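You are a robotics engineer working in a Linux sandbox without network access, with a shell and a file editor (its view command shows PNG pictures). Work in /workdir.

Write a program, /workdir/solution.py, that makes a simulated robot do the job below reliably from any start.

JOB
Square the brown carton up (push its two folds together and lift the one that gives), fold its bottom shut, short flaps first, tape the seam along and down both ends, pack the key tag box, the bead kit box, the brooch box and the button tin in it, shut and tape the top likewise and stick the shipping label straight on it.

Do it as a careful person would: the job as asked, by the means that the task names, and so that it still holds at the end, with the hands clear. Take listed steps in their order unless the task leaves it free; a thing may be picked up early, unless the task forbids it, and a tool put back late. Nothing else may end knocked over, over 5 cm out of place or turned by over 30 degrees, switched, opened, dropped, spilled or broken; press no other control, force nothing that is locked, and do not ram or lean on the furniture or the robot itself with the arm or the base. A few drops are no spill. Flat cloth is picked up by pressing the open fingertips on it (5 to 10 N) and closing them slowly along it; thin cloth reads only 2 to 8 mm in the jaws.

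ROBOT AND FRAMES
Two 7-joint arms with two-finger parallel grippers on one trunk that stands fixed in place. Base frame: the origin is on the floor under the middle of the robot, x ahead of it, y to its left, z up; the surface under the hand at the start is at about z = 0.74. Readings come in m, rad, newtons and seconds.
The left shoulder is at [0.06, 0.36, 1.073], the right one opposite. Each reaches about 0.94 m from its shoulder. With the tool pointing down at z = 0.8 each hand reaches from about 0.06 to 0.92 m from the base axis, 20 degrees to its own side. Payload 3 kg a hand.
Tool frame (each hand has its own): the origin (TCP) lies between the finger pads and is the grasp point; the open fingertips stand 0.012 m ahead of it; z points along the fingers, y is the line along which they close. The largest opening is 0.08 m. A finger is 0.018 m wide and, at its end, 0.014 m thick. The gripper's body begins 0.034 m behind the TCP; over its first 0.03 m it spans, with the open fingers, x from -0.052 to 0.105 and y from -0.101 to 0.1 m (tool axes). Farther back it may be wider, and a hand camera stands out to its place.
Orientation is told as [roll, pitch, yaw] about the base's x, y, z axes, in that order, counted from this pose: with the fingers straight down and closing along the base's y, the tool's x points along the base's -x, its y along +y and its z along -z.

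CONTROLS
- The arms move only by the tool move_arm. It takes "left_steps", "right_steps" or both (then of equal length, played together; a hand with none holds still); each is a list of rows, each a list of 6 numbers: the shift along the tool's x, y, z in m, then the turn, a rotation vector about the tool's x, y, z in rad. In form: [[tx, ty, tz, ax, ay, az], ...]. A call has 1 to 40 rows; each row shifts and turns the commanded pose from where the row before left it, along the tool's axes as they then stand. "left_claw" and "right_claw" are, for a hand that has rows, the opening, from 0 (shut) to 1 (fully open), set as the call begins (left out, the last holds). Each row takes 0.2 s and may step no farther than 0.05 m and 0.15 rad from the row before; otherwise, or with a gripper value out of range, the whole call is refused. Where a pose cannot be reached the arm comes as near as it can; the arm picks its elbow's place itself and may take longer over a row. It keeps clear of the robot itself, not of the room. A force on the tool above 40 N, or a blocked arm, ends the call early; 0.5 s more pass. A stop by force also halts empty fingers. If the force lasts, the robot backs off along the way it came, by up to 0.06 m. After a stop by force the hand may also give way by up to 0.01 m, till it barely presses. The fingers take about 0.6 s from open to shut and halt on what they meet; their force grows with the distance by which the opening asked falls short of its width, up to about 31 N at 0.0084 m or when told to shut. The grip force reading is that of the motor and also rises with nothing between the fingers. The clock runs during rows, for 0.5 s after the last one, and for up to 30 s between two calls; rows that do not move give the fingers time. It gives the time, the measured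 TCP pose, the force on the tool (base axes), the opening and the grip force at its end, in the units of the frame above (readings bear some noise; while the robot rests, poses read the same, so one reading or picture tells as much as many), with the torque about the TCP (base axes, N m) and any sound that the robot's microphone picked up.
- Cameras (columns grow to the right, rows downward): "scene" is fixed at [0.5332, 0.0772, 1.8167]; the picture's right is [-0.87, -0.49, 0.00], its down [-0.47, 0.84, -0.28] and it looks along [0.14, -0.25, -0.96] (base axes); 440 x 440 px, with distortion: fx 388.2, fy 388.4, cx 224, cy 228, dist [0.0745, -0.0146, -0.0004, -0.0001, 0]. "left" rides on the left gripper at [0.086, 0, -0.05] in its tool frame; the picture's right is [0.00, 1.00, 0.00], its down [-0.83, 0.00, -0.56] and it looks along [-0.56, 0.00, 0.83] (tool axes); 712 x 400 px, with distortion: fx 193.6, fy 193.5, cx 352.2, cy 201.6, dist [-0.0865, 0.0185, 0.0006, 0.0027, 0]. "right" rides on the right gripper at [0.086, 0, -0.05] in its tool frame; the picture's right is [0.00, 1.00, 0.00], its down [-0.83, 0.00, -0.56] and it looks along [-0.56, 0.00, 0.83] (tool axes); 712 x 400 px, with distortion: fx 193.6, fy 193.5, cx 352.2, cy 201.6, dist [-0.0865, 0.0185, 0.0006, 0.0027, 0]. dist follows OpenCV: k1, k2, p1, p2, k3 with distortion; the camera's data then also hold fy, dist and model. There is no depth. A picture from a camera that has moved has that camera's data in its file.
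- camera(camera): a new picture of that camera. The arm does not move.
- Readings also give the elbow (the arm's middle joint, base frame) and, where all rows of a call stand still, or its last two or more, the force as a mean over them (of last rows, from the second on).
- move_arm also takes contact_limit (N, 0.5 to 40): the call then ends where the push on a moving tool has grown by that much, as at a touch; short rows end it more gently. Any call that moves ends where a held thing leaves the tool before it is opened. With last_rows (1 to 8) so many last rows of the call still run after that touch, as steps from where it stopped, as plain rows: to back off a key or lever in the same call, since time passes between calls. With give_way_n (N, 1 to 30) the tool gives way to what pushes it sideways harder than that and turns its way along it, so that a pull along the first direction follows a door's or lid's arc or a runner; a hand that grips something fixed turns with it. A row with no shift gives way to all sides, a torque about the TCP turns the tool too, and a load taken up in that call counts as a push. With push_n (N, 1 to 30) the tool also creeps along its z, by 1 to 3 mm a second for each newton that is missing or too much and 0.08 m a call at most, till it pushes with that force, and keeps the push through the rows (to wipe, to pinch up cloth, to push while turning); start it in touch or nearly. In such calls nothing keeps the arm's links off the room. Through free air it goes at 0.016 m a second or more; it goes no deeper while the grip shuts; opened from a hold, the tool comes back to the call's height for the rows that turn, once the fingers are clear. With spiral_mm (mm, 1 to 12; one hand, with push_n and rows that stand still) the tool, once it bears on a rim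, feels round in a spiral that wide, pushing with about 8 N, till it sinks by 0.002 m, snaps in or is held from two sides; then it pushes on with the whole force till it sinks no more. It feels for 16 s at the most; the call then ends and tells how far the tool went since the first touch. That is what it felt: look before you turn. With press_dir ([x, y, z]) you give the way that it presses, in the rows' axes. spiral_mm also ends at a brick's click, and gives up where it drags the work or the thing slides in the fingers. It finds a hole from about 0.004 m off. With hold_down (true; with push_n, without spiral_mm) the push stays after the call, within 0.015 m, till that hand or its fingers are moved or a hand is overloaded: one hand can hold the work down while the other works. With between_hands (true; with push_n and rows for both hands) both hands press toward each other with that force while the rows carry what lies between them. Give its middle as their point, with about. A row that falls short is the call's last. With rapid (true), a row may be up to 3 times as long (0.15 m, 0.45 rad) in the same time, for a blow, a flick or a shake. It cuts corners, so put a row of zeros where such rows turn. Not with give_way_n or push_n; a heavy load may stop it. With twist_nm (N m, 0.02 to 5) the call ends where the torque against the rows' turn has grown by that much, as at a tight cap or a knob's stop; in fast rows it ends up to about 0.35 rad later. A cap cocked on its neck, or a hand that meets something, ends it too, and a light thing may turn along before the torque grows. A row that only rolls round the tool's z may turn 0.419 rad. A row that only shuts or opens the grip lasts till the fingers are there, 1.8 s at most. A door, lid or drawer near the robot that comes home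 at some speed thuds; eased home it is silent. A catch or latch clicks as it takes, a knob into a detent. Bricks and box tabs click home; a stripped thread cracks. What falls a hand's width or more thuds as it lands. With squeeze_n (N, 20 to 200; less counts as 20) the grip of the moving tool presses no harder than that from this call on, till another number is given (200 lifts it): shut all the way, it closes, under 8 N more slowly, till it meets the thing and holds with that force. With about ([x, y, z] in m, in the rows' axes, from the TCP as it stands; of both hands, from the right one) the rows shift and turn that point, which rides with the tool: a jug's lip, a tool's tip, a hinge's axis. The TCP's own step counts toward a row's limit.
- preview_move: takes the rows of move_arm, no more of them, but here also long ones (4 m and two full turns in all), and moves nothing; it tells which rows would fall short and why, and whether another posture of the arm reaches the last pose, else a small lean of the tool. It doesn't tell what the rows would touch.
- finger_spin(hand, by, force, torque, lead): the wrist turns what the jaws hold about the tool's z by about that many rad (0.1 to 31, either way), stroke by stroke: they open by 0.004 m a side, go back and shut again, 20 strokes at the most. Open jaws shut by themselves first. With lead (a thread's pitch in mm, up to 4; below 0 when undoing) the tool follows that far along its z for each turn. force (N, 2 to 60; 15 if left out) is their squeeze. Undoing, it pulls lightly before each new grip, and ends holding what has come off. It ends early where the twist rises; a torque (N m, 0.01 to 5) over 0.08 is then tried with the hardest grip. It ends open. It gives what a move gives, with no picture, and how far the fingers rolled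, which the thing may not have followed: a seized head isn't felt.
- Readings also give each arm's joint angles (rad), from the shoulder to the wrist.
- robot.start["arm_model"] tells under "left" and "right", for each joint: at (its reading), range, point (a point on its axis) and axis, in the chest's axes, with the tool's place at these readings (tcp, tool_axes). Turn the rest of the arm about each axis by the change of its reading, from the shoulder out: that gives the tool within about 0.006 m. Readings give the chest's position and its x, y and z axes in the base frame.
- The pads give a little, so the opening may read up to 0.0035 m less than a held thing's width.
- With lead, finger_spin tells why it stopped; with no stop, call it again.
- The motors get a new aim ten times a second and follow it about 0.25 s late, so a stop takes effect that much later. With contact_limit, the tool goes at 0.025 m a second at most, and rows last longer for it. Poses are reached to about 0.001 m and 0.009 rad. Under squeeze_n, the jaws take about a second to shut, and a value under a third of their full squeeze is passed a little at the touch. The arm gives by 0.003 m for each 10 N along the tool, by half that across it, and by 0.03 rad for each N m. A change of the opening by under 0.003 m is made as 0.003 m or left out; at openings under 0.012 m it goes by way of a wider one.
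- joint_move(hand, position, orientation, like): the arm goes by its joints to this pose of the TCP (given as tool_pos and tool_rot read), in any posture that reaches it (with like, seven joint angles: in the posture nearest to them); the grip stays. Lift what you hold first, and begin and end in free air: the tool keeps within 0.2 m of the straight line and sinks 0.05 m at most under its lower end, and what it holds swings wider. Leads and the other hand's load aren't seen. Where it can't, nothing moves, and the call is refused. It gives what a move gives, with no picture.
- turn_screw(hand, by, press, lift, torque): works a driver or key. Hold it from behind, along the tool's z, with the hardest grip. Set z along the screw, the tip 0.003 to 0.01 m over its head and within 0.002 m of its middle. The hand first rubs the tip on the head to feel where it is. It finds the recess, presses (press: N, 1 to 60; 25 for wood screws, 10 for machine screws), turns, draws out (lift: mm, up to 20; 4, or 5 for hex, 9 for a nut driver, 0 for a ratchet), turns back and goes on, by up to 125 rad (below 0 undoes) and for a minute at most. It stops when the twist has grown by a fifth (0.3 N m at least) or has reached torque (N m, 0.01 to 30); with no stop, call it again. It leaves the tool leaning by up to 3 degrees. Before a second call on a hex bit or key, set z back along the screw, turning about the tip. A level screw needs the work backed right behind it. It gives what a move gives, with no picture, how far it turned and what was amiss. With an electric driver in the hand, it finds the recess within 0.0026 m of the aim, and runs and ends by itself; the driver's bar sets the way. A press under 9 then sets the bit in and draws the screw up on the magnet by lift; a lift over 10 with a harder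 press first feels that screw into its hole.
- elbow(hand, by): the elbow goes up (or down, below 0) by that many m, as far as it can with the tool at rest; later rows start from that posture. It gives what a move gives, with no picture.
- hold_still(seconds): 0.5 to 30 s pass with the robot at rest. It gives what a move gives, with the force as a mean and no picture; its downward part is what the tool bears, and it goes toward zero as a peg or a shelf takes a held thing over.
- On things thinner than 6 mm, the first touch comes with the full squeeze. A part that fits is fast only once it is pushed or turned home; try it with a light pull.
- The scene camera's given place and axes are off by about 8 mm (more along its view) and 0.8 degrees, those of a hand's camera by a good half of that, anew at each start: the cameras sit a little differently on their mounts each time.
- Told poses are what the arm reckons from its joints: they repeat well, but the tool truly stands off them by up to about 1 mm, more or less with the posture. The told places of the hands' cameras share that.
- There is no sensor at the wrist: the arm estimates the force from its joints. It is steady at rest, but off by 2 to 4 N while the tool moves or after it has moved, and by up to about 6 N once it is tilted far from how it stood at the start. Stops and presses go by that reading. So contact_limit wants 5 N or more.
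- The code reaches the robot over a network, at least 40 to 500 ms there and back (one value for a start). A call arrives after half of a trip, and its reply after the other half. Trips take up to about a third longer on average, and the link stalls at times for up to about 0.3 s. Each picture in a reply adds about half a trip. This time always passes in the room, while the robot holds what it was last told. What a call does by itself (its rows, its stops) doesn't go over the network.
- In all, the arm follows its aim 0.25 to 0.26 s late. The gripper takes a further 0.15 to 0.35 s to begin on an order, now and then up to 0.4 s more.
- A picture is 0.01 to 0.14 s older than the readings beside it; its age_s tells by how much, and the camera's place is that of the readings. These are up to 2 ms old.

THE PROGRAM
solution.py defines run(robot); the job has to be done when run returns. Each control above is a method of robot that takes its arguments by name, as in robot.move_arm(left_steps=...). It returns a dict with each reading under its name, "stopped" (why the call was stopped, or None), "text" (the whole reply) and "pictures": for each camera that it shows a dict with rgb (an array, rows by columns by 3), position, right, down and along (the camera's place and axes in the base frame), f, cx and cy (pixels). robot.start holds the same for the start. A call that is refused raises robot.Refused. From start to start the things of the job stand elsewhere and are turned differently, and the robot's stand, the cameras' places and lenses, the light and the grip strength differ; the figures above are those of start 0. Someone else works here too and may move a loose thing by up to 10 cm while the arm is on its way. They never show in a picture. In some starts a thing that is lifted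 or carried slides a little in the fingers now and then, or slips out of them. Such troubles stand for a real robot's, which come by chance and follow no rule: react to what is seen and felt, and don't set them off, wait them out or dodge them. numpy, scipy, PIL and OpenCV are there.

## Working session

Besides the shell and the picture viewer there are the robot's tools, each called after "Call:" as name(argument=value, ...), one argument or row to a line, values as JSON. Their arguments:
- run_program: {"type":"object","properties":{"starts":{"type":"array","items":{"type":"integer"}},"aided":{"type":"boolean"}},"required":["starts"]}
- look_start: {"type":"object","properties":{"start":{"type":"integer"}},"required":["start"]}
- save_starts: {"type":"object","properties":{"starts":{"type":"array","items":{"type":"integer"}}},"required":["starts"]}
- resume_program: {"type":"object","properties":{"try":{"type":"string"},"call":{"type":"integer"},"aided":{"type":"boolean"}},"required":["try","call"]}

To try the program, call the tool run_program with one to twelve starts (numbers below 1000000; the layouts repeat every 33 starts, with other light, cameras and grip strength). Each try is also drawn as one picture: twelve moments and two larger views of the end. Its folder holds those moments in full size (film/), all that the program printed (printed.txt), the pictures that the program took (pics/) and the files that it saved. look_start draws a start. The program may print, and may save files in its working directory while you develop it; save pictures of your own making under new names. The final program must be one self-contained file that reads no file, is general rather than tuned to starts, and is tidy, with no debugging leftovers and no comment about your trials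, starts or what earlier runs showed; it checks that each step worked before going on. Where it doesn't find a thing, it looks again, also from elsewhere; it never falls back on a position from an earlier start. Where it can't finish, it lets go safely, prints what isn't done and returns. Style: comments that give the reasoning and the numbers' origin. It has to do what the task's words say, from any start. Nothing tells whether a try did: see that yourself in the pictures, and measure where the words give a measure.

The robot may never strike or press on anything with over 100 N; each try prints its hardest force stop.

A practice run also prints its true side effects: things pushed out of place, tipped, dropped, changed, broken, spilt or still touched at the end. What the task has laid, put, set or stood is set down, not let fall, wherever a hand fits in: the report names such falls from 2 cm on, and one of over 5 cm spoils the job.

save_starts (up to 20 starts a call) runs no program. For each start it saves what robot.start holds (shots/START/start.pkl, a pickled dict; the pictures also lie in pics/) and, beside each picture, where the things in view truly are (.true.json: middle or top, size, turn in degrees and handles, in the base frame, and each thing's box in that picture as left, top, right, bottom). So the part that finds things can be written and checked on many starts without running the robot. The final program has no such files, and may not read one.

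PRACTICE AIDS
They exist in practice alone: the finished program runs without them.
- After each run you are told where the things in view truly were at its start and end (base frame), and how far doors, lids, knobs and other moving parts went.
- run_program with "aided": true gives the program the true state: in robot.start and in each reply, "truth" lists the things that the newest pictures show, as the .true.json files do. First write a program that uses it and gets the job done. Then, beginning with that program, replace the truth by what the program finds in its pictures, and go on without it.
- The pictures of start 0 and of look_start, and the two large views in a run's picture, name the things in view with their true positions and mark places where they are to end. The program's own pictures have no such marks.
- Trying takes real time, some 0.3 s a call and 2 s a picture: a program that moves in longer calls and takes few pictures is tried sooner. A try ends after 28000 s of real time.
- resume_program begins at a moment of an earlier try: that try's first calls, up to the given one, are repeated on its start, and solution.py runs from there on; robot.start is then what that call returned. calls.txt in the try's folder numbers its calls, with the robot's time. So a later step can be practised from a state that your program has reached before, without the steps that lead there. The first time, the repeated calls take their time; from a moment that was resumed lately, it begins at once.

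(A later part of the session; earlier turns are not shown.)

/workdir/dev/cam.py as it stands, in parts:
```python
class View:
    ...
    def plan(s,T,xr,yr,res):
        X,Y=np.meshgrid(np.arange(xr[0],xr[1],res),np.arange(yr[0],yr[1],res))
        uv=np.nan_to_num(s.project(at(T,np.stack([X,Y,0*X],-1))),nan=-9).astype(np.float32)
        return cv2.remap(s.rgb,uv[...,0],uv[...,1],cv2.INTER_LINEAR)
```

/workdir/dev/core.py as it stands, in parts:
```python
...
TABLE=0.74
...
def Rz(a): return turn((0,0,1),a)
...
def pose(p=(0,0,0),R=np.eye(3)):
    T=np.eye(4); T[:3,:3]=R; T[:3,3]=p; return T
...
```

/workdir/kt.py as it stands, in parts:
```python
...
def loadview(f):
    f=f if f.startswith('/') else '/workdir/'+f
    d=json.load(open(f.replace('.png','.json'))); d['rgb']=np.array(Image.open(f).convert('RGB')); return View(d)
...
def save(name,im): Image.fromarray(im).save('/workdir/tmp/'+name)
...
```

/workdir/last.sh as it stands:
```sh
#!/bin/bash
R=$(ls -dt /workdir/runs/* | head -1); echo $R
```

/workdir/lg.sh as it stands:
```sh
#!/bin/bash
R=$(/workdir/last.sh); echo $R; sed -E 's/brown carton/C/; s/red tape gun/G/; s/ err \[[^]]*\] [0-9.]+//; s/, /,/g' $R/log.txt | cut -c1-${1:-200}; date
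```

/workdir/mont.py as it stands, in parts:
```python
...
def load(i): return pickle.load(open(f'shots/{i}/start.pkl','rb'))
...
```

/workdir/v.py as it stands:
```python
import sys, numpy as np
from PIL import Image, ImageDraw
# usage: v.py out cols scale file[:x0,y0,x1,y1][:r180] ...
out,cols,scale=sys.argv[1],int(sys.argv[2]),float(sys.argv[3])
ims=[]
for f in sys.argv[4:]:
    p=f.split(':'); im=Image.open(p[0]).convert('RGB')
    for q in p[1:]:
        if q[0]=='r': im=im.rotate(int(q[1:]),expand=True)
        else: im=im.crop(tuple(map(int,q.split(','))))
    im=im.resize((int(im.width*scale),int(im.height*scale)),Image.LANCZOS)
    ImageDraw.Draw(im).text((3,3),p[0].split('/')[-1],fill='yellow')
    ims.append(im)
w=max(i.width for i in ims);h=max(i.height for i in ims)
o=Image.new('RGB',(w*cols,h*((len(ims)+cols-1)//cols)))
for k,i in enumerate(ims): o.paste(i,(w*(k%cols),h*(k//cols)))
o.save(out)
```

```bash
cd /workdir; ./lg.sh 200 | sed -E 's/(bato|rito|riwa|lebo|ribo|frto|leto|bawa)=-?[0-9]+ ?//g'; P=$(./last.sh)/pics; python v.py tmp/a.png 2 1 $(ls $P/*.png | tail -4)
```

```text
/workdir/runs/034_start4
#1 t390 L [0.6031,-0.0909,0.9324] F [-2.6,-0.6,27.6] T [-0.01,0.19,0.09] w 0.0598 0.1
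#2 t392 R [0.3684,-0.1525,1.0517] F [-4.8,2.6,-2.5] T [-0.15,0.52,0.11] w 0.0221 25.2
#3 t393 R [0.3704,-0.1527,1.0515] F [-5.6,1.9,-2.9] T [-0.23,0.55,-0.06] w 0.0224 24.7
   >> heard: rip
#4 t393 R [0.3723,-0.1528,1.0513] F [-5.8,1.2,-2.7] T [-0.17,0.49,-0.02] w 0.0228 25.4
#5 t394 R [0.3744,-0.1525,1.0512] F [-5.5,0.9,-2.6] T [-0.19,0.5,-0.07] w 0.0228 25.5
#6 t395 R [0.3748,-0.1521,1.0431] F [-5.0,1.1,-3.2] T [0.04,0.59,-0.12] w 0.0231 25.0
#7 t396 R [0.375,-0.1525,1.0334] F [-4.0,0.6,-2.9] T [-0.06,0.52,-0.02] w 0.0231 24.7
#8 t397 R [0.3747,-0.1524,1.0235] F [-3.6,1.0,-2.2] T [0.03,0.49,0.09] w 0.0231 24.4
#9 t398 R [0.375,-0.1523,1.014] F [-4.0,0.8,-2.7] T [-0.1,0.53,-0.03] w 0.0231 25.0
#10 t399 R [0.375,-0.1524,1.0034] F [-4.2,0.9,-3.2] T [0.05,0.45,0.08] w 0.0231 25.6
  TRUTH#11  babo=89 C [0.621,-0.077,0.866] yaw -180.0 tilt 90 frbo=90 lewa=90 G [0.426,-0.155,0.98] yaw -6.0 tilt 88 
#12 t400 R [0.3847,-0.1531,1.0118] F [0.3,-1.4,-5.1] T [0.1,0.07,-0.02] w 0.0235 25.3
#13 t401 R [0.3908,-0.1527,1.0189] F [-3.6,1.9,-2.0] T [-0.12,0.28,-0.23] w 0.0231 24.5
#14 t402 R [0.3977,-0.1529,1.0254] F [-9.2,1.8,0.9] T [-0.21,0.5,-0.09] w 0.0231 25.0
#15 t403 R [0.4063,-0.1525,1.0309] F [-12.3,0.6,2.7] T [-0.22,0.59,-0.13] w 0.0231 25.1
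#16 t404 R [0.4136,-0.1527,1.0364] F [-14.8,1.1,6.2] T [-0.09,0.71,-0.01] w 0.0235 25.2
#17 t405 R [0.4232,-0.1525,1.042] F [-15.0,0.9,8.6] T [-0.08,0.74,-0.07] w 0.0241 25.5
#18 t408 R [0.3783,-0.1533,1.0379] F [0.4,1.2,-4.5] T [0.17,0.13,-0.07] w 0.0235 25.0
  TRUTH#19  babo=89 C [0.623,-0.076,0.866] yaw -179.0 tilt 90 frbo=90 lewa=90 G [0.423,-0.155,1.004] yaw -6.0 tilt 88 
#20 t409 L [0.601,-0.0904,1.0311] F [-2.7,-1.9,1.6] T [0.16,-0.09,0.13] w 0.0598 0.0
   !! SHORT right [1.539,-1.333,-1.292,2.44,2.866,-0.574,-1.62] [0.403,-0.2278,1.0845] [0.4422,-0.3535,1.1609] 12.5028
#21 t411 R [0.403,-0.2278,1.0845] F [-0.8,1.2,-4.2] T [-0.06,0.13,-0.1] w 0.0231 24.8
#22 t415 L [0.4195,-0.0598,0.9773] F [0.6,0.5,-0.4] T [-0.24,-0.07,-0.14] w 0.0598 0.0
  TRUTH#23  babo=89 C [0.623,-0.077,0.866] yaw -179.0 tilt 90 frbo=90 G [0.444,-0.229,1.045] yaw -6.0 tilt 88 
  TRUTH#24  babo=89 C [0.623,-0.077,0.866] yaw -179.0 tilt 90 frbo=90 G [0.444,-0.229,1.045] yaw -6.0 tilt 88 
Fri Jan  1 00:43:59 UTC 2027
```

View /workdir/tmp/a.png

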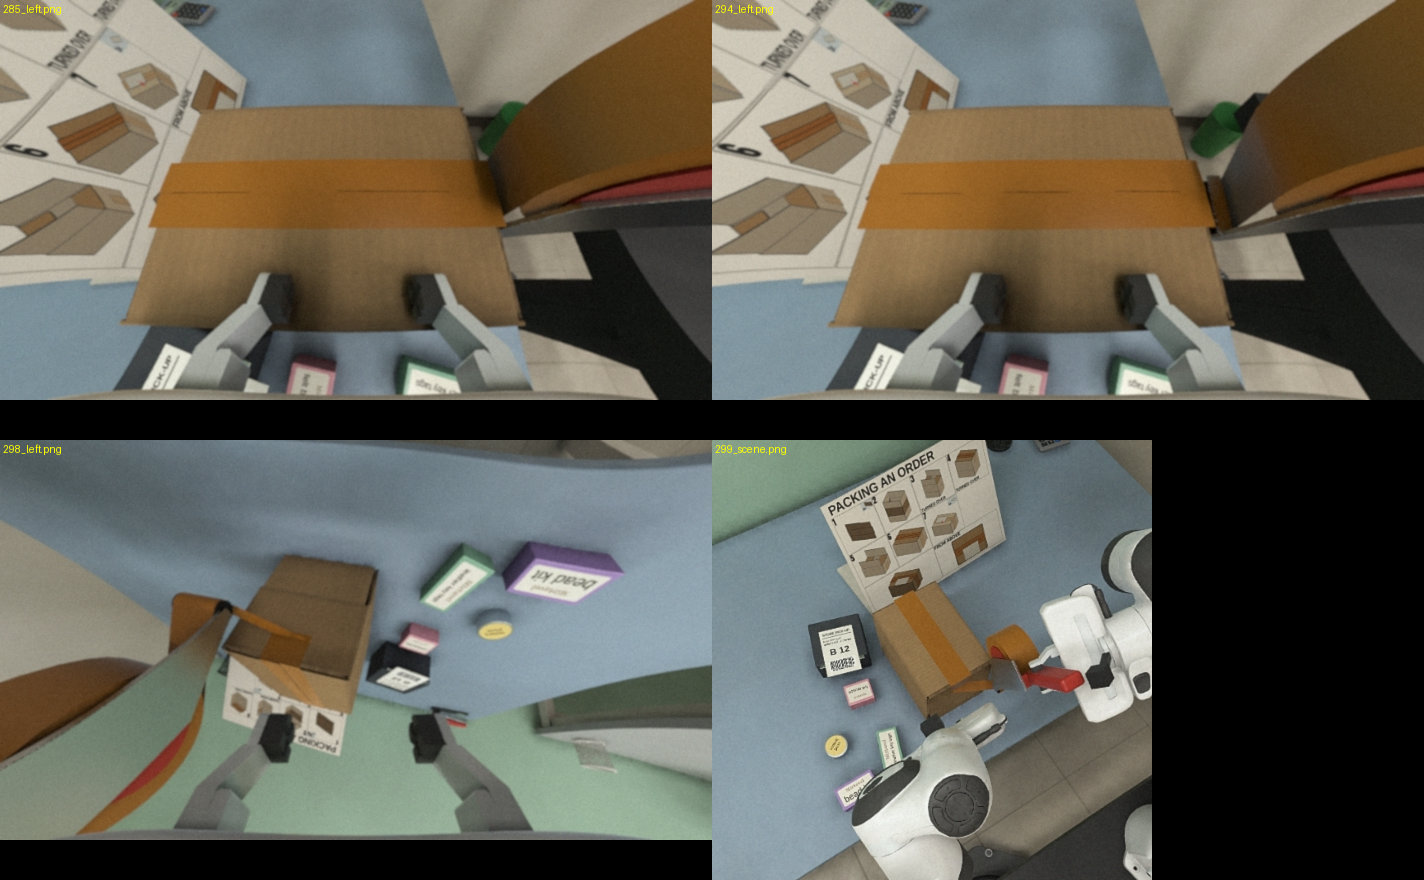

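```bash
cd /workdir; cat > lay.py <<'E'
import json,glob,numpy as np,pickle
def things(k):
    T={}
    for f in sorted(glob.glob(f'/workdir/shots/{k}/pics/*.true.json')):
        d=json.load(open(f))
        for x in (d if isinstance(d,list) else d['things']): T[x['name']]=x
    return T
if __name__=='__main__':
    import collections
    c=collections.Counter()
    for k in range(33):
        T=things(k); c.update(T.keys())
        f=lambda n: ('%.2f,%5.2f,%4d'%(*T[n]['centre'][:2],T[n]['yaw']) if n in T else '      -        ')
        C=T['brown carton']; y=np.radians(C['yaw']); m=np.array(C['centre'][:2])+0.075*np.array([np.cos(y),np.sin(y)])
        print('%2d flat %.2f,%5.2f,%4d'%(k,*m,C['yaw']),'| post',f('leaflet'),'| feed',f('label feeder'),'| gun',f('red tape gun'),'|',' '.join('%.2f,%.2f'%tuple(T[n]['centre'][:2]) for n in ('key tag box','bead kit box','brooch box','button tin') if n in T))
    print(c); print(things(4).get('leaflet'))
E
python lay.py
```

```text
 0 flat 0.67,-0.26, -71 | post       -         | feed 0.91, 0.02, -65 | gun       -         | 0.74,0.20 0.61,-0.01 0.77,0.01 0.62,0.09
 1 flat 0.66,-0.18, -68 | post       -         | feed       -         | gun 0.68,-0.47,   4 | 0.69,0.12 0.56,0.23 0.58,0.12 0.82,0.28
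 2 flat 0.70,-0.22, -60 | post       -         | feed 0.88, 0.06,-110 | gun       -         | 0.60,0.08 0.65,0.27 0.83,0.20 0.72,0.07
 3 flat 0.60,-0.18,-113 | post       -         | feed 0.81, 0.13,-100 | gun 0.67,-0.45,  17 | 0.58,0.14 0.47,0.00 0.55,0.26 0.68,0.15
 4 flat 0.57,-0.23, -99 | post       -         | feed 0.77, 0.01,-105 | gun 0.60,-0.57,  10 | 0.50,0.03 0.46,0.12 0.65,0.03 0.57,0.12
 5 flat 0.69,-0.13, -68 | post       -         | feed       -         | gun 0.71,-0.38,  10 | 0.61,0.17 0.77,0.14 0.66,0.37 0.67,0.25
 6 flat 0.60,-0.29, -79 | post       -         | feed 0.83, 0.06, -75 | gun       -         | 0.69,-0.01 0.51,0.11 0.59,0.21 0.52,-0.00Traceback (most recent call last):
  File "/workdir/lay.py", line 14, in <module>
    C=T['brown carton']; y=np.radians(C['yaw']); m=np.array(C['centre'][:2])+0.075*np.array([np.cos(y),np.sin(y)])
      ~^^^^^^^^^^^^^^^^
KeyError: 'brown carton'
```

```bash
cd /workdir; cat tab.py; python - <<'E'
import json,glob
d=json.load(open('/workdir/shots/7/pics/000_scene.true.json'))
print(type(d), [x['name'] for x in d])
import collections
c=collections.Counter()
for f in glob.glob('/workdir/shots/*/pics/*.true.json'):
    c.update(x['name'] for x in json.load(open(f)))
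print(c)
E
cat dev/cam.py; python tab.py | head -40
```

```text
import json,pickle
names=set()
for i in range(33):
    T={}
    for c in ('scene','left','right'):
        for t in json.load(open(f'shots/{i}/pics/000_{c}.true.json'))['things']:
            T[t['name']]=t
    names|=set(T)
    def f(n):
        t=T.get(n)
        if not t: return '-'
        c=t.get('centre',t.get('top'))
        return '%.3f %.3f %4d'%(c[0],c[1],t.get('yaw',0))
    print(i,'C',f('brown carton'),T.get('brown carton',{}).get('foot_top_z'),T.get('brown carton left wall',{}).get('now'),'|L',f('shipping label'),'|K',f('key tag box'),'|B',f('bead kit box'),'|Br',f('brooch box'),'|T',f('button tin'))
print(names)
for i in range(0,33,3):
    s=pickle.load(open(f'shots/{i}/start.pkl','rb'))
    print(i,s['chest position'],s['left_tool_pos'],s['right_tool_pos'],s['pictures']['scene']['position'],s['pictures']['left']['f'],s['pictures']['left']['rgb'].shape,s['arm_model']['left']['point'][0])
class View:
    def __init__(s,pic):
        s.rgb=np.asarray(pic['rgb']); s.p=np.array(pic['position'],float)
        u,_,v=np.linalg.svd(np.array([pic['right'],pic['down'],pic['along']],float)); s.R=u@v
        s.K=np.array([[pic['f'],0,pic['cx']],[0,pic.get('fy',pic['f']),pic['cy']],[0,0,1.]])
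        s.dist=np.array(pic.get('dist',np.zeros(5)),float)
    def project(s,P):
        q=(np.asarray(P,float)-s.p)@s.R.T
        z=np.where(q[...,2]>1e-3,q[...,2],np.nan)
        x,y=q[...,0]/z,q[...,1]/z; r2=x*x+y*y; k1,k2,p1,p2,k3=s.dist
        g=1+r2*(k1+r2*(k2+r2*k3))
        u=x*g+2*p1*x*y+p2*(r2+2*x*x); v=y*g+p1*(r2+2*y*y)+2*p2*x*y
        return np.stack([s.K[0,0]*u+s.K[0,2],s.K[1,1]*v+s.K[1,2]],-1)
    def rays(s,px):
        px=np.asarray(px,float).reshape(-1,1,2)
        n=cv2.undistortPointsIter(px,s.K,s.dist,None,None,(cv2.TERM_CRITERIA_COUNT,30,0)).reshape(-1,2)
        return np.c_[n,np.ones(len(n))]@s.R
    def on_level(s,px,z):
        d=s.rays(px); return s.p+d*((z-s.p[2])/d[:,2])[:,None]
    def plan(s,T,xr,yr,res):
        X,Y=np.meshgrid(np.arange(xr[0],xr[1],res),np.arange(yr[0],yr[1],res))
        uv=np.nan_to_num(s.project(at(T,np.stack([X,Y,0*X],-1))),nan=-9).astype(np.float32)
        return cv2.remap(s.rgb,uv[...,0],uv[...,1],cv2.INTER_LINEAR)
0 C 0.649 -0.188  -71 [0.74, 0.743] 2.0 |L 0.886 0.009  -65 |K 0.736 0.196   87 |B 0.615 -0.005   81 |Br 0.767 0.011  -52 |T 0.624 0.091   59
1 C 0.634 -0.112  -68 [0.74, 0.743] 2.0 |L 0.860 0.084  -86 |K 0.692 0.117   17 |B 0.558 0.233   63 |Br 0.580 0.118 -141 |T 0.818 0.276  -49
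2 C 0.661 -0.155  -60 [0.74, 0.743] 2.0 |L 0.852 0.069 -110 |K 0.599 0.080  -76 |B 0.647 0.270   99 |Br 0.834 0.202   87 |T 0.717 0.073 -156
3 C 0.631 -0.115 -113 [0.74, 0.743] 2.0 |L 0.782 0.137 -100 |K 0.579 0.136  -80 |B 0.465 0.003  -80 |Br 0.550 0.260 -169 |T 0.681 0.151  155
4 C 0.578 -0.154  -99 [0.74, 0.743] 2.0 |L 0.746 0.017 -105 |K 0.502 0.026  -16 |B 0.460 0.125  -90 |Br 0.652 0.025   80 |T 0.568 0.123  123
5 C 0.660 -0.056  -68 [0.74, 0.743] 2.0 |L 0.882 0.167 -104 |K 0.610 0.170  -15 |B 0.768 0.143   32 |Br 0.655 0.369   38 |T 0.668 0.250    3
6 C 0.589 -0.212  -79 [0.74, 0.743] 2.0 |L 0.805 0.056  -75 |K 0.690 -0.015   26 |B 0.508 0.109  -82 |Br 0.595 0.210   49 |T 0.521 -0.004  141
7 C - None 2.0 |L 0.689 0.215 -117 |K 0.441 0.171   57 |B 0.469 0.315  -94 |Br 0.581 0.299    6 |T 0.543 0.189  -79
8 C 0.568 -0.082  -78 [0.74, 0.743] 2.0 |L 0.762 0.050  -62 |K 0.420 0.081   98 |B 0.473 0.211  -25 |Br 0.612 0.276  -90 |T 0.563 0.095  -68
9 C 0.622 -0.173   17 [0.74, 0.743] 2.0 |L 0.781 0.131  -94 |K 0.607 0.346  -96 |B 0.540 0.166  138 |Br 0.694 0.132  110 |T 0.498 -0.017   19
10 C 0.594 -0.226  -67 [0.74, 0.743] 2.0 |L 0.814 0.008  -76 |K 0.576 -0.011  161 |B 0.530 0.211  -56 |Br 0.671 0.087  -18 |T 0.679 -0.012  -99
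11 C 0.632 -0.051  -92 [0.74, 0.743] 2.0 |L 0.700 0.172 -106 |K 0.444 0.015  122 |B 0.550 0.157  -25 |Br 0.577 0.270  -11 |T 0.428 0.228  -70
12 C 0.653 -0.021  -71 [0.74, 0.743] 2.0 |L 0.849 0.174 -122 |K 0.553 0.148 -172 |B 0.560 0.263  106 |Br 0.636 0.378  -22 |T 0.652 0.150  110
13 C 0.625 -0.175  -90 [0.74, 0.743] 2.0 |L 0.760 0.040  -90 |K 0.713 0.140   -6 |B 0.518 -0.006   67 |Br 0.457 0.146   78 |T 0.597 0.182  148
14 C 0.646 -0.165 -107 [0.74, 0.743] 2.0 |L 0.775 0.070  -53 |K 0.534 0.022    6 |B 0.543 0.127  -76 |Br 0.668 0.098   91 |T 0.660 0.017   -1
15 C 0.623 -0.202  -93 [0.74, 0.743] 2.0 |L 0.835 0.037 -117 |K 0.573 0.063   80 |B 0.567 0.178   12 |Br 0.735 0.208  -22 |T 0.725 0.060   59
16 C 0.652 -0.139 -104 [0.74, 0.743] 2.0 |L 0.816 0.067  -58 |K 0.551 0.067  151 |B 0.658 0.201 -176 |Br 0.695 0.092  142 |T 0.543 0.277   33
17 C 0.719 -0.185  -95 [0.74, 0.743] 2.0 |L 0.657 0.158  -63 |K 0.540 -0.035   29 |B 0.464 0.138   68 |Br 0.554 0.152   80 |T 0.684 0.034 -147
18 C - None 2.0 |L 0.760 0.140  -90 |K 0.496 0.105  123 |B 0.536 0.214   97 |Br 0.605 0.191   95 |T 0.641 0.284 -106
19 C 0.616 -0.253  -77 [0.74, 0.743] 2.0 |L 0.820 -0.062  -71 |K 0.531 -0.008  -65 |B 0.541 0.203 -135 |Br 0.617 0.103   -2 |T 0.640 -0.046  -79
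20 C 0.625 -0.125  -90 [0.74, 0.743] 2.0 |L 0.760 0.090  -90 |K 0.530 0.239  -70 |B 0.520 0.145    5 |Br 0.638 0.029  -48 |T 0.477 0.045 -124
21 C 0.707 -0.031 -102 [0.74, 0.743] 2.0 |L 0.875 0.167  -75 |K 0.560 0.020 -102 |B 0.631 0.213 -175 |Br 0.744 0.255 -164 |T 0.744 0.151  -95
22 C 0.625 -0.259 -107 [0.74, 0.743] 2.0 |L 0.803 -0.114  -88 |K 0.592 -0.057  -94 |B 0.511 -0.003   90 |Br 0.635 0.088  129 |T 0.708 -0.091  103
23 C 0.610 -0.097 -107 [0.74, 0.743] 2.0 |L 0.687 0.120  -74 |K 0.517 0.303   15 |B 0.518 0.179  -78 |Br 0.663 0.306   27 |T 0.591 0.084 -167
24 C 0.699 -0.113 -114 [0.74, 0.743] 2.0 |L 0.858 0.010  -71 |K 0.556 0.239 -166 |B 0.554 0.092   32 |Br 0.767 0.210  -55 |T 0.699 0.064 -104
25 C 0.725 -0.225  -90 [0.74, 0.743] 2.0 |L 0.860 -0.010  -90 |K 0.656 -0.020  -90 |B 0.612 0.111  145 |Br 0.717 0.073  101 |T 0.737 -0.034  102
26 C 0.638 -0.250 -100 [0.74, 0.743] 2.0 |L 0.845 -0.038  -98 |K 0.595 0.030  -42 |B 0.587 0.153  -98 |Br 0.695 0.173  -61 |T 0.730 -0.003  -63
27 C 0.554 -0.038  -96 [0.74, 0.743] 2.0 |L 0.734 0.165 -109 |K 0.443 0.172   -3 |B 0.438 0.326 -143 |Br 0.577 0.305   28 |T 0.574 0.139  -33
28 C 0.755 -0.244  -84 [0.74, 0.743] 2.0 |L 0.855 0.085 -119 |K 0.609 -0.012  138 |B 0.638 0.109  -98 |Br 0.730 0.141 -125 |T 0.732 -0.053 -153
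29 C 0.569 -0.147  -78 [0.74, 0.743] 2.0 |L 0.767 0.078  -96 |K 0.553 0.052   79 |B 0.555 0.177   98 |Br 0.638 0.228   52 |T 0.639 0.074   69
30 C 0.741 -0.207  -92 [0.74, 0.743] 2.0 |L 0.802 0.032 -115 |K 0.555 0.058  -12 |B 0.488 0.217   62 |Br 0.672 0.095 -162 |T 0.511 -0.102  -38
31 C 0.633 -0.201  -91 [0.74, 0.743] 2.0 |L 0.772 0.032 -118 |K 0.527 0.025  155 |B 0.646 -0.035 -170 |Br 0.589 0.158   76 |T 0.512 0.135 -170
32 C 0.594 -0.150  -72 [0.74, 0.743] 2.0 |L 0.768 0.139  -75 |K 0.519 0.068   71 |B 0.493 0.175  166 |Br 0.615 0.236  108 |T 0.652 0.079 -118
{'shipping label', 'brown carton right wall', 'brown carton right bottom flap', 'button tin', 'brown carton front top flap', 'brown carton back top flap', 'red tape gun', 'brown carton left top flap', 'label feeder', 'brown carton back bottom flap', 'brown carton back wall', 'brooch box', 'brown carton front bottom flap', 'bead kit box', 'brown carton left wall', 'brown carton', 'brown carton inside', 'brown carton left bottom flap', 'key tag box'}
0 [0.0, 0.0, 1.0731] [0.6273, 0.1596, 1.0513] [0.5371, -0.2519, 1.0351] [0.5332 0.0772 1.8167] 193.6 (400, 712, 3) [0.06, 0.36, 0.0]
3 [0.0001, -0.0, 1.0729] [0.6446, 0.2406, 0.9757] [0.6351, -0.2312, 1.0192] [ 0.5127 -0.0545  1.7681] 193.6 (400, 712, 3) [0.06, 0.36, 0.0]
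6 [0.0002, 0.0001, 1.0731] [0.5082, 0.0942, 0.9814] [0.5917, -0.3067, 1.0475] [0.4068 0.0109 1.7475] 193.6 (400, 712, 3) [0.06, 0.36, 0.0]
9 [0.0, -0.0, 1.0729] [0.5176, 0.1763, 0.98] [0.5382, -0.2174, 1.0583] [ 0.5461 -0.0418  1.8161] 193.6 (400, 712, 3) [0.06, 0.36, 0.0]
12 [0.0002, -0.0002, 1.073] [0.4725, 0.3544, 1.0768] [0.5724, -0.1561, 1.0697] [ 0.6027 -0.151   1.8168] 193.6 (400, 712, 3) [0.06, 0.36, 0.0]
15 [-0.0, -0.0001, 1.0732] [0.6464, 0.1974, 1.0712] [0.6039, -0.2323, 1.0746] [ 0.793  -0.7411  1.5433] 193.6 (400, 712, 3) [0.06, 0.36, 0.0]Traceback (most recent call last):
  File "<stdin>", line 3, in <module>
TypeError: string indices must be integers, not 'str'
```

```bash
cd /workdir; cat > plans.py <<'E'
exec(open('/workdir/kt.py').read())
import sys
ks=list(map(int,sys.argv[1:])); ims=[]
for k in ks:
    v=loadview(f'shots/{k}/pics/000_scene.png')
    T=pose((0,0,TABLE),Rz(-90))  # picture right = -y, up = +x
    im=v.plan(T,(-0.45,0.8),(0.3,1.15),0.0032)[::-1].copy()
    H,W=im.shape[:2]
    for x in (0.4,0.6,0.8,1.0):
        r=int(H-1-(x-0.3)/0.0032); im[r,::3]=255
    for y in (-0.6,-0.4,-0.2,0,0.2,0.4):
        c=int((-y+0.45)/0.0032); im[::3,c]=255 if y else (255,255,0)
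    cv2.putText(im,str(k),(3,16),0,0.6,(255,0,0),2); ims.append(im)
while len(ims)%4: ims.append(ims[0]*0)
save('a.png',np.vstack([np.hstack(ims[i:i+4]) for i in range(0,len(ims),4)]))
E
python plans.py $(seq 0 15)
```

```text
(no output)
```

View /workdir/tmp/a.png

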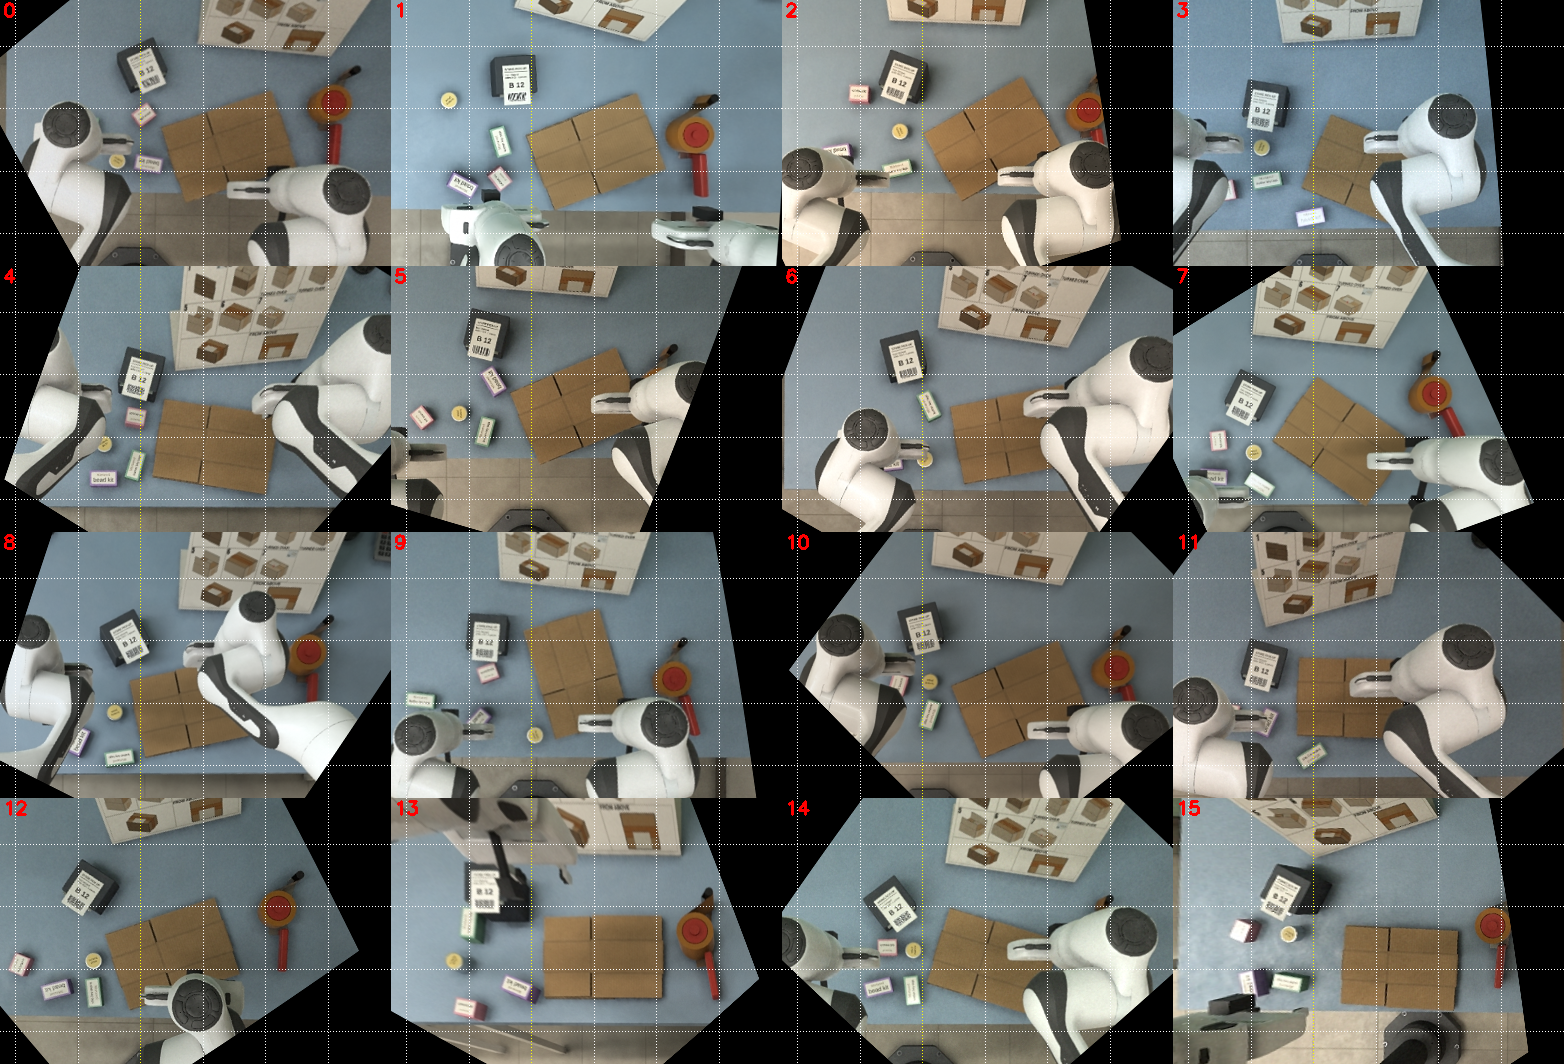

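```bash
cd /workdir; python plans.py $(seq 16 32)
```

```text
(no output)
```

View /workdir/tmp/a.png

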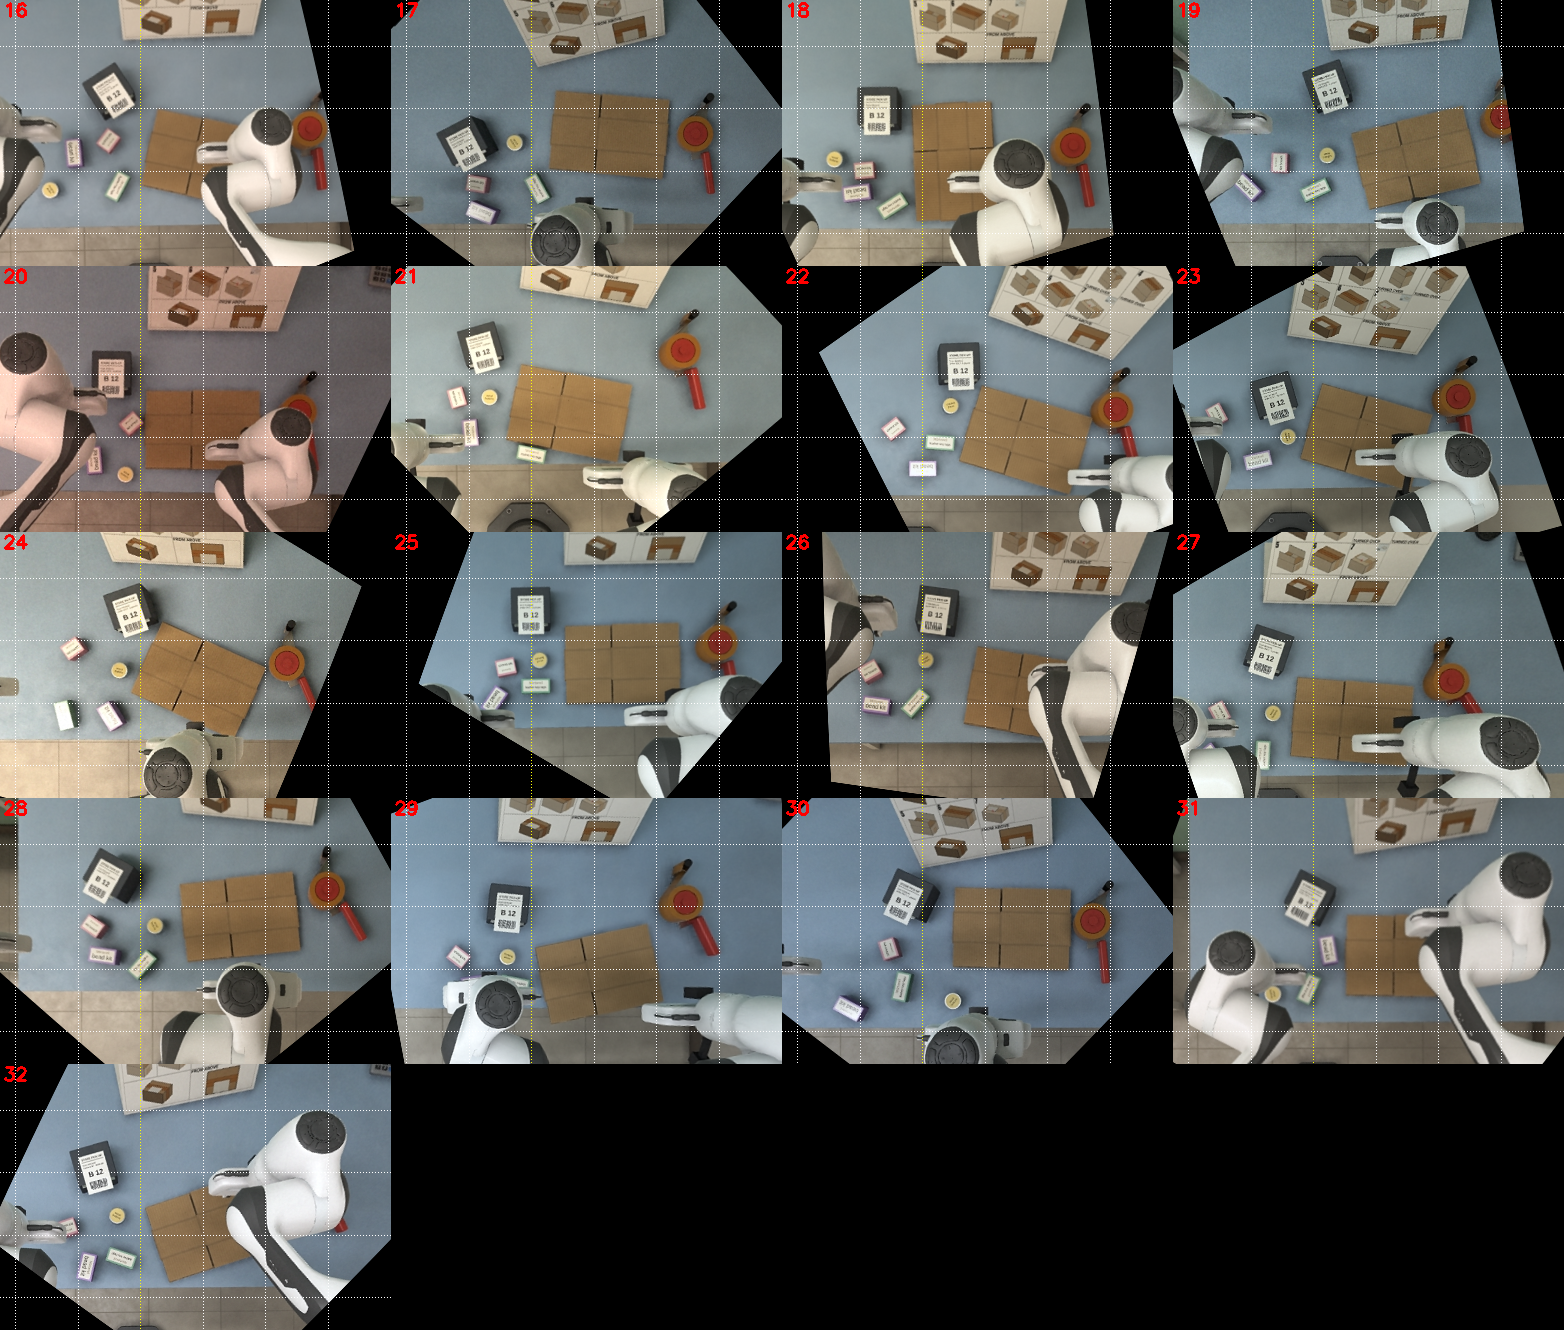

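```bash
cd /workdir; cat dev/e9.py; echo ------; cat dev/e8.py | head -60; echo; for r in runs/0{08,09,10,11,12,13,14,15,16}*; do echo $r $(wc -l < $r/calls.txt); done
```

```text
def run(robot):
    b=Arms(robot)
    t=b.truth['brown carton']
    C=pose((*t['centre'][:2],TABLE),Rz(t['yaw']))   # x: left fold -> right fold, y: to the top flaps
    ex=C[:3,0]; ey=C[:3,1]
    def Lp(x,z): return tip_pose(at(C,(x,0,z)),axes(-UP,-ex),(-0.009,0,0.012))
    def Rp(x,z,tilt):
        R=axes(-UP*cosd(tilt)-ex*sind(tilt),-ex)
        return tip_pose(at(C,(x,0,z+0.018*sind(max(tilt,0)))),R,(0.009,0,0.012))
    b.move(left=Lp(-0.122,0.08),right=Rp(0.275,0.08,0),claw={'left':0.04,'right':0.04})
    b.move(left=Lp(-0.122,0.001),right=Rp(0.275,0.001,0),step=0.01)
    b.move(left=Lp(-0.111+0.003,0.001),right=Rp(0.261-0.003,0.001,0),step=0.004)
    z=0.04
    xl=0.261-np.sqrt(0.372**2-z**2)
    b.move(left=Lp(xl+0.003,0.001+z),right=Rp(0.261-0.003,0.001,0),step=0.005)
    for pre in (0.006,0.008,0.010,0.012,0.014):
        b.move(left=Lp(xl+pre,0.001+z),right=Rp(0.261-pre,0.001,0),step=0.004); b.tell()
    def shift(a): return 0.11*(1-cosd(a))
    def at_angle(a,pre=0.004):
        sh=shift(a)
        return Lp(0.111+pre-sh-0.222*cosd(a),0.22*sind(a)-0.002),Rp(0.261-pre-sh+CARD*sind(a),0.001,max(0,a-28))
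    b.move(**pairs([at_angle(20,0.010),at_angle(30,0.005)]),step=0.01); b.tell()
    b.move(**pairs([at_angle(a) for a in (40,50,60)]),step=0.01); b.tell()
    TH=80
    b.move(**pairs([at_angle(70,0.003),at_angle(TH,0.002)]),step=0.01); b.tell(); b.tell('right')
    b.move(right=shifted(b.aim['right'],ex*0.01+UP*0.002),step=0.003); b.tell()
    b.move(right=shifted(b.aim['right'],ex*0.05+UP*0.08))
    xb=-ex*cosd(TH)+UP*sind(TH); yb=-ex*sind(TH)-UP*cosd(TH)
    B=pose(at(C,(0.111-shift(TH)+WID/2,0,CARD))+xb*LEN/2,np.column_stack([xb,yb,-ey]))
    log('B',B[:3,3])
    pre=flap_grip(B,-1,TH,0,back=0.07)
    b.move(right=[shifted(pre,ex*0.1+UP*0.03),pre],claw={'right':0.06}); log(b.joints('right')); b.tell('right')
    b.move(right=flap_grip(B,-1,TH),step=0.015)
    b.grip('right',0); b.tell()
    b.move(left=shifted(b.aim['left'],UP*0.03-ex*0.03),step=0.01); b.tell()
    b.move(left=pose((0.5,0.2,1.1),R0))
    B1=shifted(B,UP*0.10); Bu=pose((0.6,-0.17,0.95),np.eye(3))
    b.move(right=flap_grip(B1,-1,TH),step=0.015); b.tell()
    b.move(right=[flap_grip(blend(B1,Bu,k/10),-1,TH) for k in range(1,11)],step=0.02,spin=5); b.tell()
    Bd=pose((0.6,-0.17,TABLE+FLAP+HGT/2),np.eye(3))
    b.move(right=flap_grip(Bd,-1,TH),step=0.01); b.tell()
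    for n in b.fresh: log(b.truth[n]) if 'wall' in n else 0
------
def run(robot):
    b=Arms(robot)
    ex=Rz(-99)[:,0]; ey=Rz(-99)[:,1]
    Cp=vec(0.561, -0.243, 0.744)
    mid=Cp-ex*WID/2; mid[2]=TABLE+CARD+LEN/2
    B=pose(mid,np.column_stack([UP,-ex,-ey]))
    def both(B,gap,along=0.04,tilt=22,gl=0,shear=0): return dict(left=side_hand(B,1,along+shear,tilt,gap+gl),right=side_hand(B,-1,along-shear,tilt,gap))
    b.move(left=shifted(b.aim['left'],-ex*0.012),right=shifted(b.aim['right'],ex*0.012),step=0.004)
    b.aim={h:b.measured(h) for h in HANDS}
    b.move(**both(B,0.003),step=0.004)
    b.move(**both(B,-0.004),step=0.004); b.tell()
    Bu=pose((0.6,-0.19,0.93),np.eye(3))
    B1=shifted(B,UP*0.075)
    b.move(**both(B1,-0.004),step=0.01); b.tell()
    for k in range(1,7):
        X=blend(B1,Bu,k/6)
        b.move(**both(X,-0.004),step=0.01,spin=3); b.tell(); log('   expected',at(X,(0,WID/2+CARD/2,0)))

runs/008_start4 27
runs/009_start4 49
runs/010_start1 22
runs/011_start1 35
runs/012_start1 31
runs/013_start4 69
runs/014_start4 76
runs/015_start4 65
runs/016_start4 78
```

```bash
cd /workdir; for r in 013 014 015 016; do echo == $r; ls runs/${r}_start4 | tr '\n' ' '; grep TRUTH runs/${r}_start4/log.txt | sed -E 's/(babo|bato|rito|lebo|ribo|frto|leto|frbo)=-?[0-9]+ ?//g; s/brown carton/C/; s/red tape gun.*//' | tail -9 | cut -c1-120; done; grep -vE 'TRUTH' runs/014_start4/log.txt | sed -E 's/ err \[[^]]*\] [0-9.]+//; s/, /,/g; s/ w .*//' | cut -c1-120 | tail -24
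```

```text
== 013
calls.txt film film.png log.txt pics printed.txt solution.py   TRUTH#6  bawa=116 C [0.594, -0.046, 0.842] yaw -99.0 tilt 64 lewa=64 riwa=64
  TRUTH#8  bawa=99 C [0.589, -0.077, 0.852] yaw -99.0 tilt 81 lewa=81 
  TRUTH#10  bawa=90 C [0.586, -0.093, 0.853] yaw -99.0 tilt 89 lewa=90 riwa=90
  TRUTH#14  bawa=90 C [0.587, -0.093, 0.853] yaw -99.0 tilt 90 lewa=90 riwa=90
  TRUTH#16  bawa=117 C [0.641, -0.13, 0.866] yaw 168.0 tilt 90 lewa=63 
  TRUTH#18  bawa=117 C [0.641, -0.13, 0.866] yaw 168.0 tilt 90 lewa=63 riwa=63
  TRUTH#20  bawa=117 C [0.641, -0.13, 0.866] yaw 168.0 tilt 90 lewa=63
  TRUTH#21  bawa=117 C [0.641, -0.13, 0.866] yaw 168.0 tilt 90 lewa=63
  TRUTH#22  bawa=117 C [0.641, -0.13, 0.866] yaw 168.0 tilt 90 lewa=63
== 014
calls.txt film film.png log.txt pics printed.txt solution.py   TRUTH#2  bawa=90 C [0.588, -0.093, 0.872] yaw -146.0 tilt 90 lewa=90 riwa=90
  TRUTH#4  bawa=90 C [0.588, -0.093, 0.872] yaw -147.0 tilt 90 lewa=90 riwa=90
  TRUTH#6  bawa=90 C [0.594, -0.097, 0.886] yaw 176.0 tilt 88 lewa=90 riwa=90
  TRUTH#8  bawa=92 C [0.6, -0.101, 0.892] yaw 178.0 tilt 87 lewa=88 riwa=88
  TRUTH#10  bawa=94 C [0.608, -0.105, 0.9] yaw 179.0 tilt 86 lewa=86 riwa=86
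  TRUTH#12  bawa=110 C [0.612, -0.114, 0.901] yaw -176.0 tilt 76 lewa=70 riwa=70
  TRUTH#14  bawa=118 C [0.649, -0.127, 0.898] yaw -177.0 tilt 76 lewa=62 riwa=62
  TRUTH#16  bawa=118 C [0.698, -0.123, 0.866] yaw 179.0 tilt 90 lewa=62 riwa=62
== 015
calls.txt film film.png log.txt pics printed.txt solution.py   TRUTH#5  bawa=89 C [0.589, -0.093, 0.911] yaw -154.0 tilt 90 lewa=91 
== 016
calls.txt film film.png log.txt pics printed.txt solution.py   TRUTH#4  bawa=91 C [0.588, -0.094, 0.855] yaw -98.0 tilt 90 lewa=89 riwa=89
  TRUTH#6  bawa=91 C [0.588, -0.094, 0.93] yaw -110.0 tilt 90 lewa=89 
  TRUTH#8  bawa=91 C [0.591, -0.097, 0.929] yaw 177.0 tilt 89 lewa=89 riwa=89
  TRUTH#10  bawa=92 C [0.595, -0.1, 0.928] yaw 177.0 tilt 88 lewa=88 riwa=88
  TRUTH#12  bawa=92 C [0.597, -0.104, 0.927] yaw 178.0 tilt 88 lewa=88 riwa=88
  TRUTH#14  bawa=110 C [0.601, -0.113, 0.918] yaw 180.0 tilt 83 lewa=70 riwa=70
  TRUTH#16  bawa=118 C [0.697, -0.123, 0.866] yaw 175.0 tilt 90 lewa=62 riwa=62
  TRUTH#18  bawa=118 C [0.696, -0.125, 0.866] yaw 176.0 tilt 90 lewa=62 riwa=62
#1 t87 L [0.5828,-0.0756,0.9023] F [-2.2,9.8,3.0] T [0.06,0.13,0.22]
#1 t87 R [0.5533,-0.2599,0.9124] F [-3.2,-7.9,0.6] T [-0.01,-0.18,-0.34]
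#5 t92 L [0.5963,-0.0799,0.9172] F [-2.3,8.2,3.1] T [-0.03,0.27,0.22]
#5 t92 R [0.5703,-0.2641,0.9309] F [-3.2,-7.4,0.2] T [-0.2,-0.21,-0.18]
   expected [0.5875,-0.0964,0.8882]
#7 t94 L [0.609,-0.0837,0.9211] F [-3.4,9.3,6.3] T [0.05,0.0,0.25]
#7 t94 R [0.5873,-0.2687,0.9358] F [-3.5,-7.3,-0.1] T [-0.21,-0.2,-0.21]
   expected [0.59,-0.0997,0.8935]
#9 t96 L [0.62,-0.0878,0.9223] F [-1.6,8.6,7.4] T [0.04,0.13,0.31]
#9 t96 R [0.604,-0.2729,0.9367] F [-2.9,-6.5,-1.6] T [-0.2,-0.36,-0.02]
   expected [0.5924,-0.103,0.8993]
   !! SHORT left [0.593,0.62,-0.07,1.815,1.939,0.932,0.161]
#11 t98 L [0.6278,-0.0942,0.9196] F [-1.6,2.6,2.8] T [-0.01,0.03,0.23]
#11 t98 R [0.6181,-0.2734,0.9354] F [-3.0,-1.7,2.1] T [-0.2,-0.1,-0.12]
   expected [0.5947,-0.1064,0.9056]
#13 t100 L [0.6339,-0.0995,0.9273] F [-2.5,0.9,3.6] T [0.15,-0.15,0.2]
#13 t100 R [0.6311,-0.2747,0.9301] F [-1.5,0.6,0.8] T [-0.05,-0.13,-0.21]
   expected [0.5972,-0.1098,0.9126]
#15 t101 L [0.6397,-0.1022,0.9248] F [-3.3,0.1,3.7] T [0.16,-0.09,0.23]
#15 t101 R [0.6405,-0.2775,0.925] F [-1.0,0.9,0.3] T [0.03,-0.15,0.02]
   expected [0.6,-0.1132,0.92]
```

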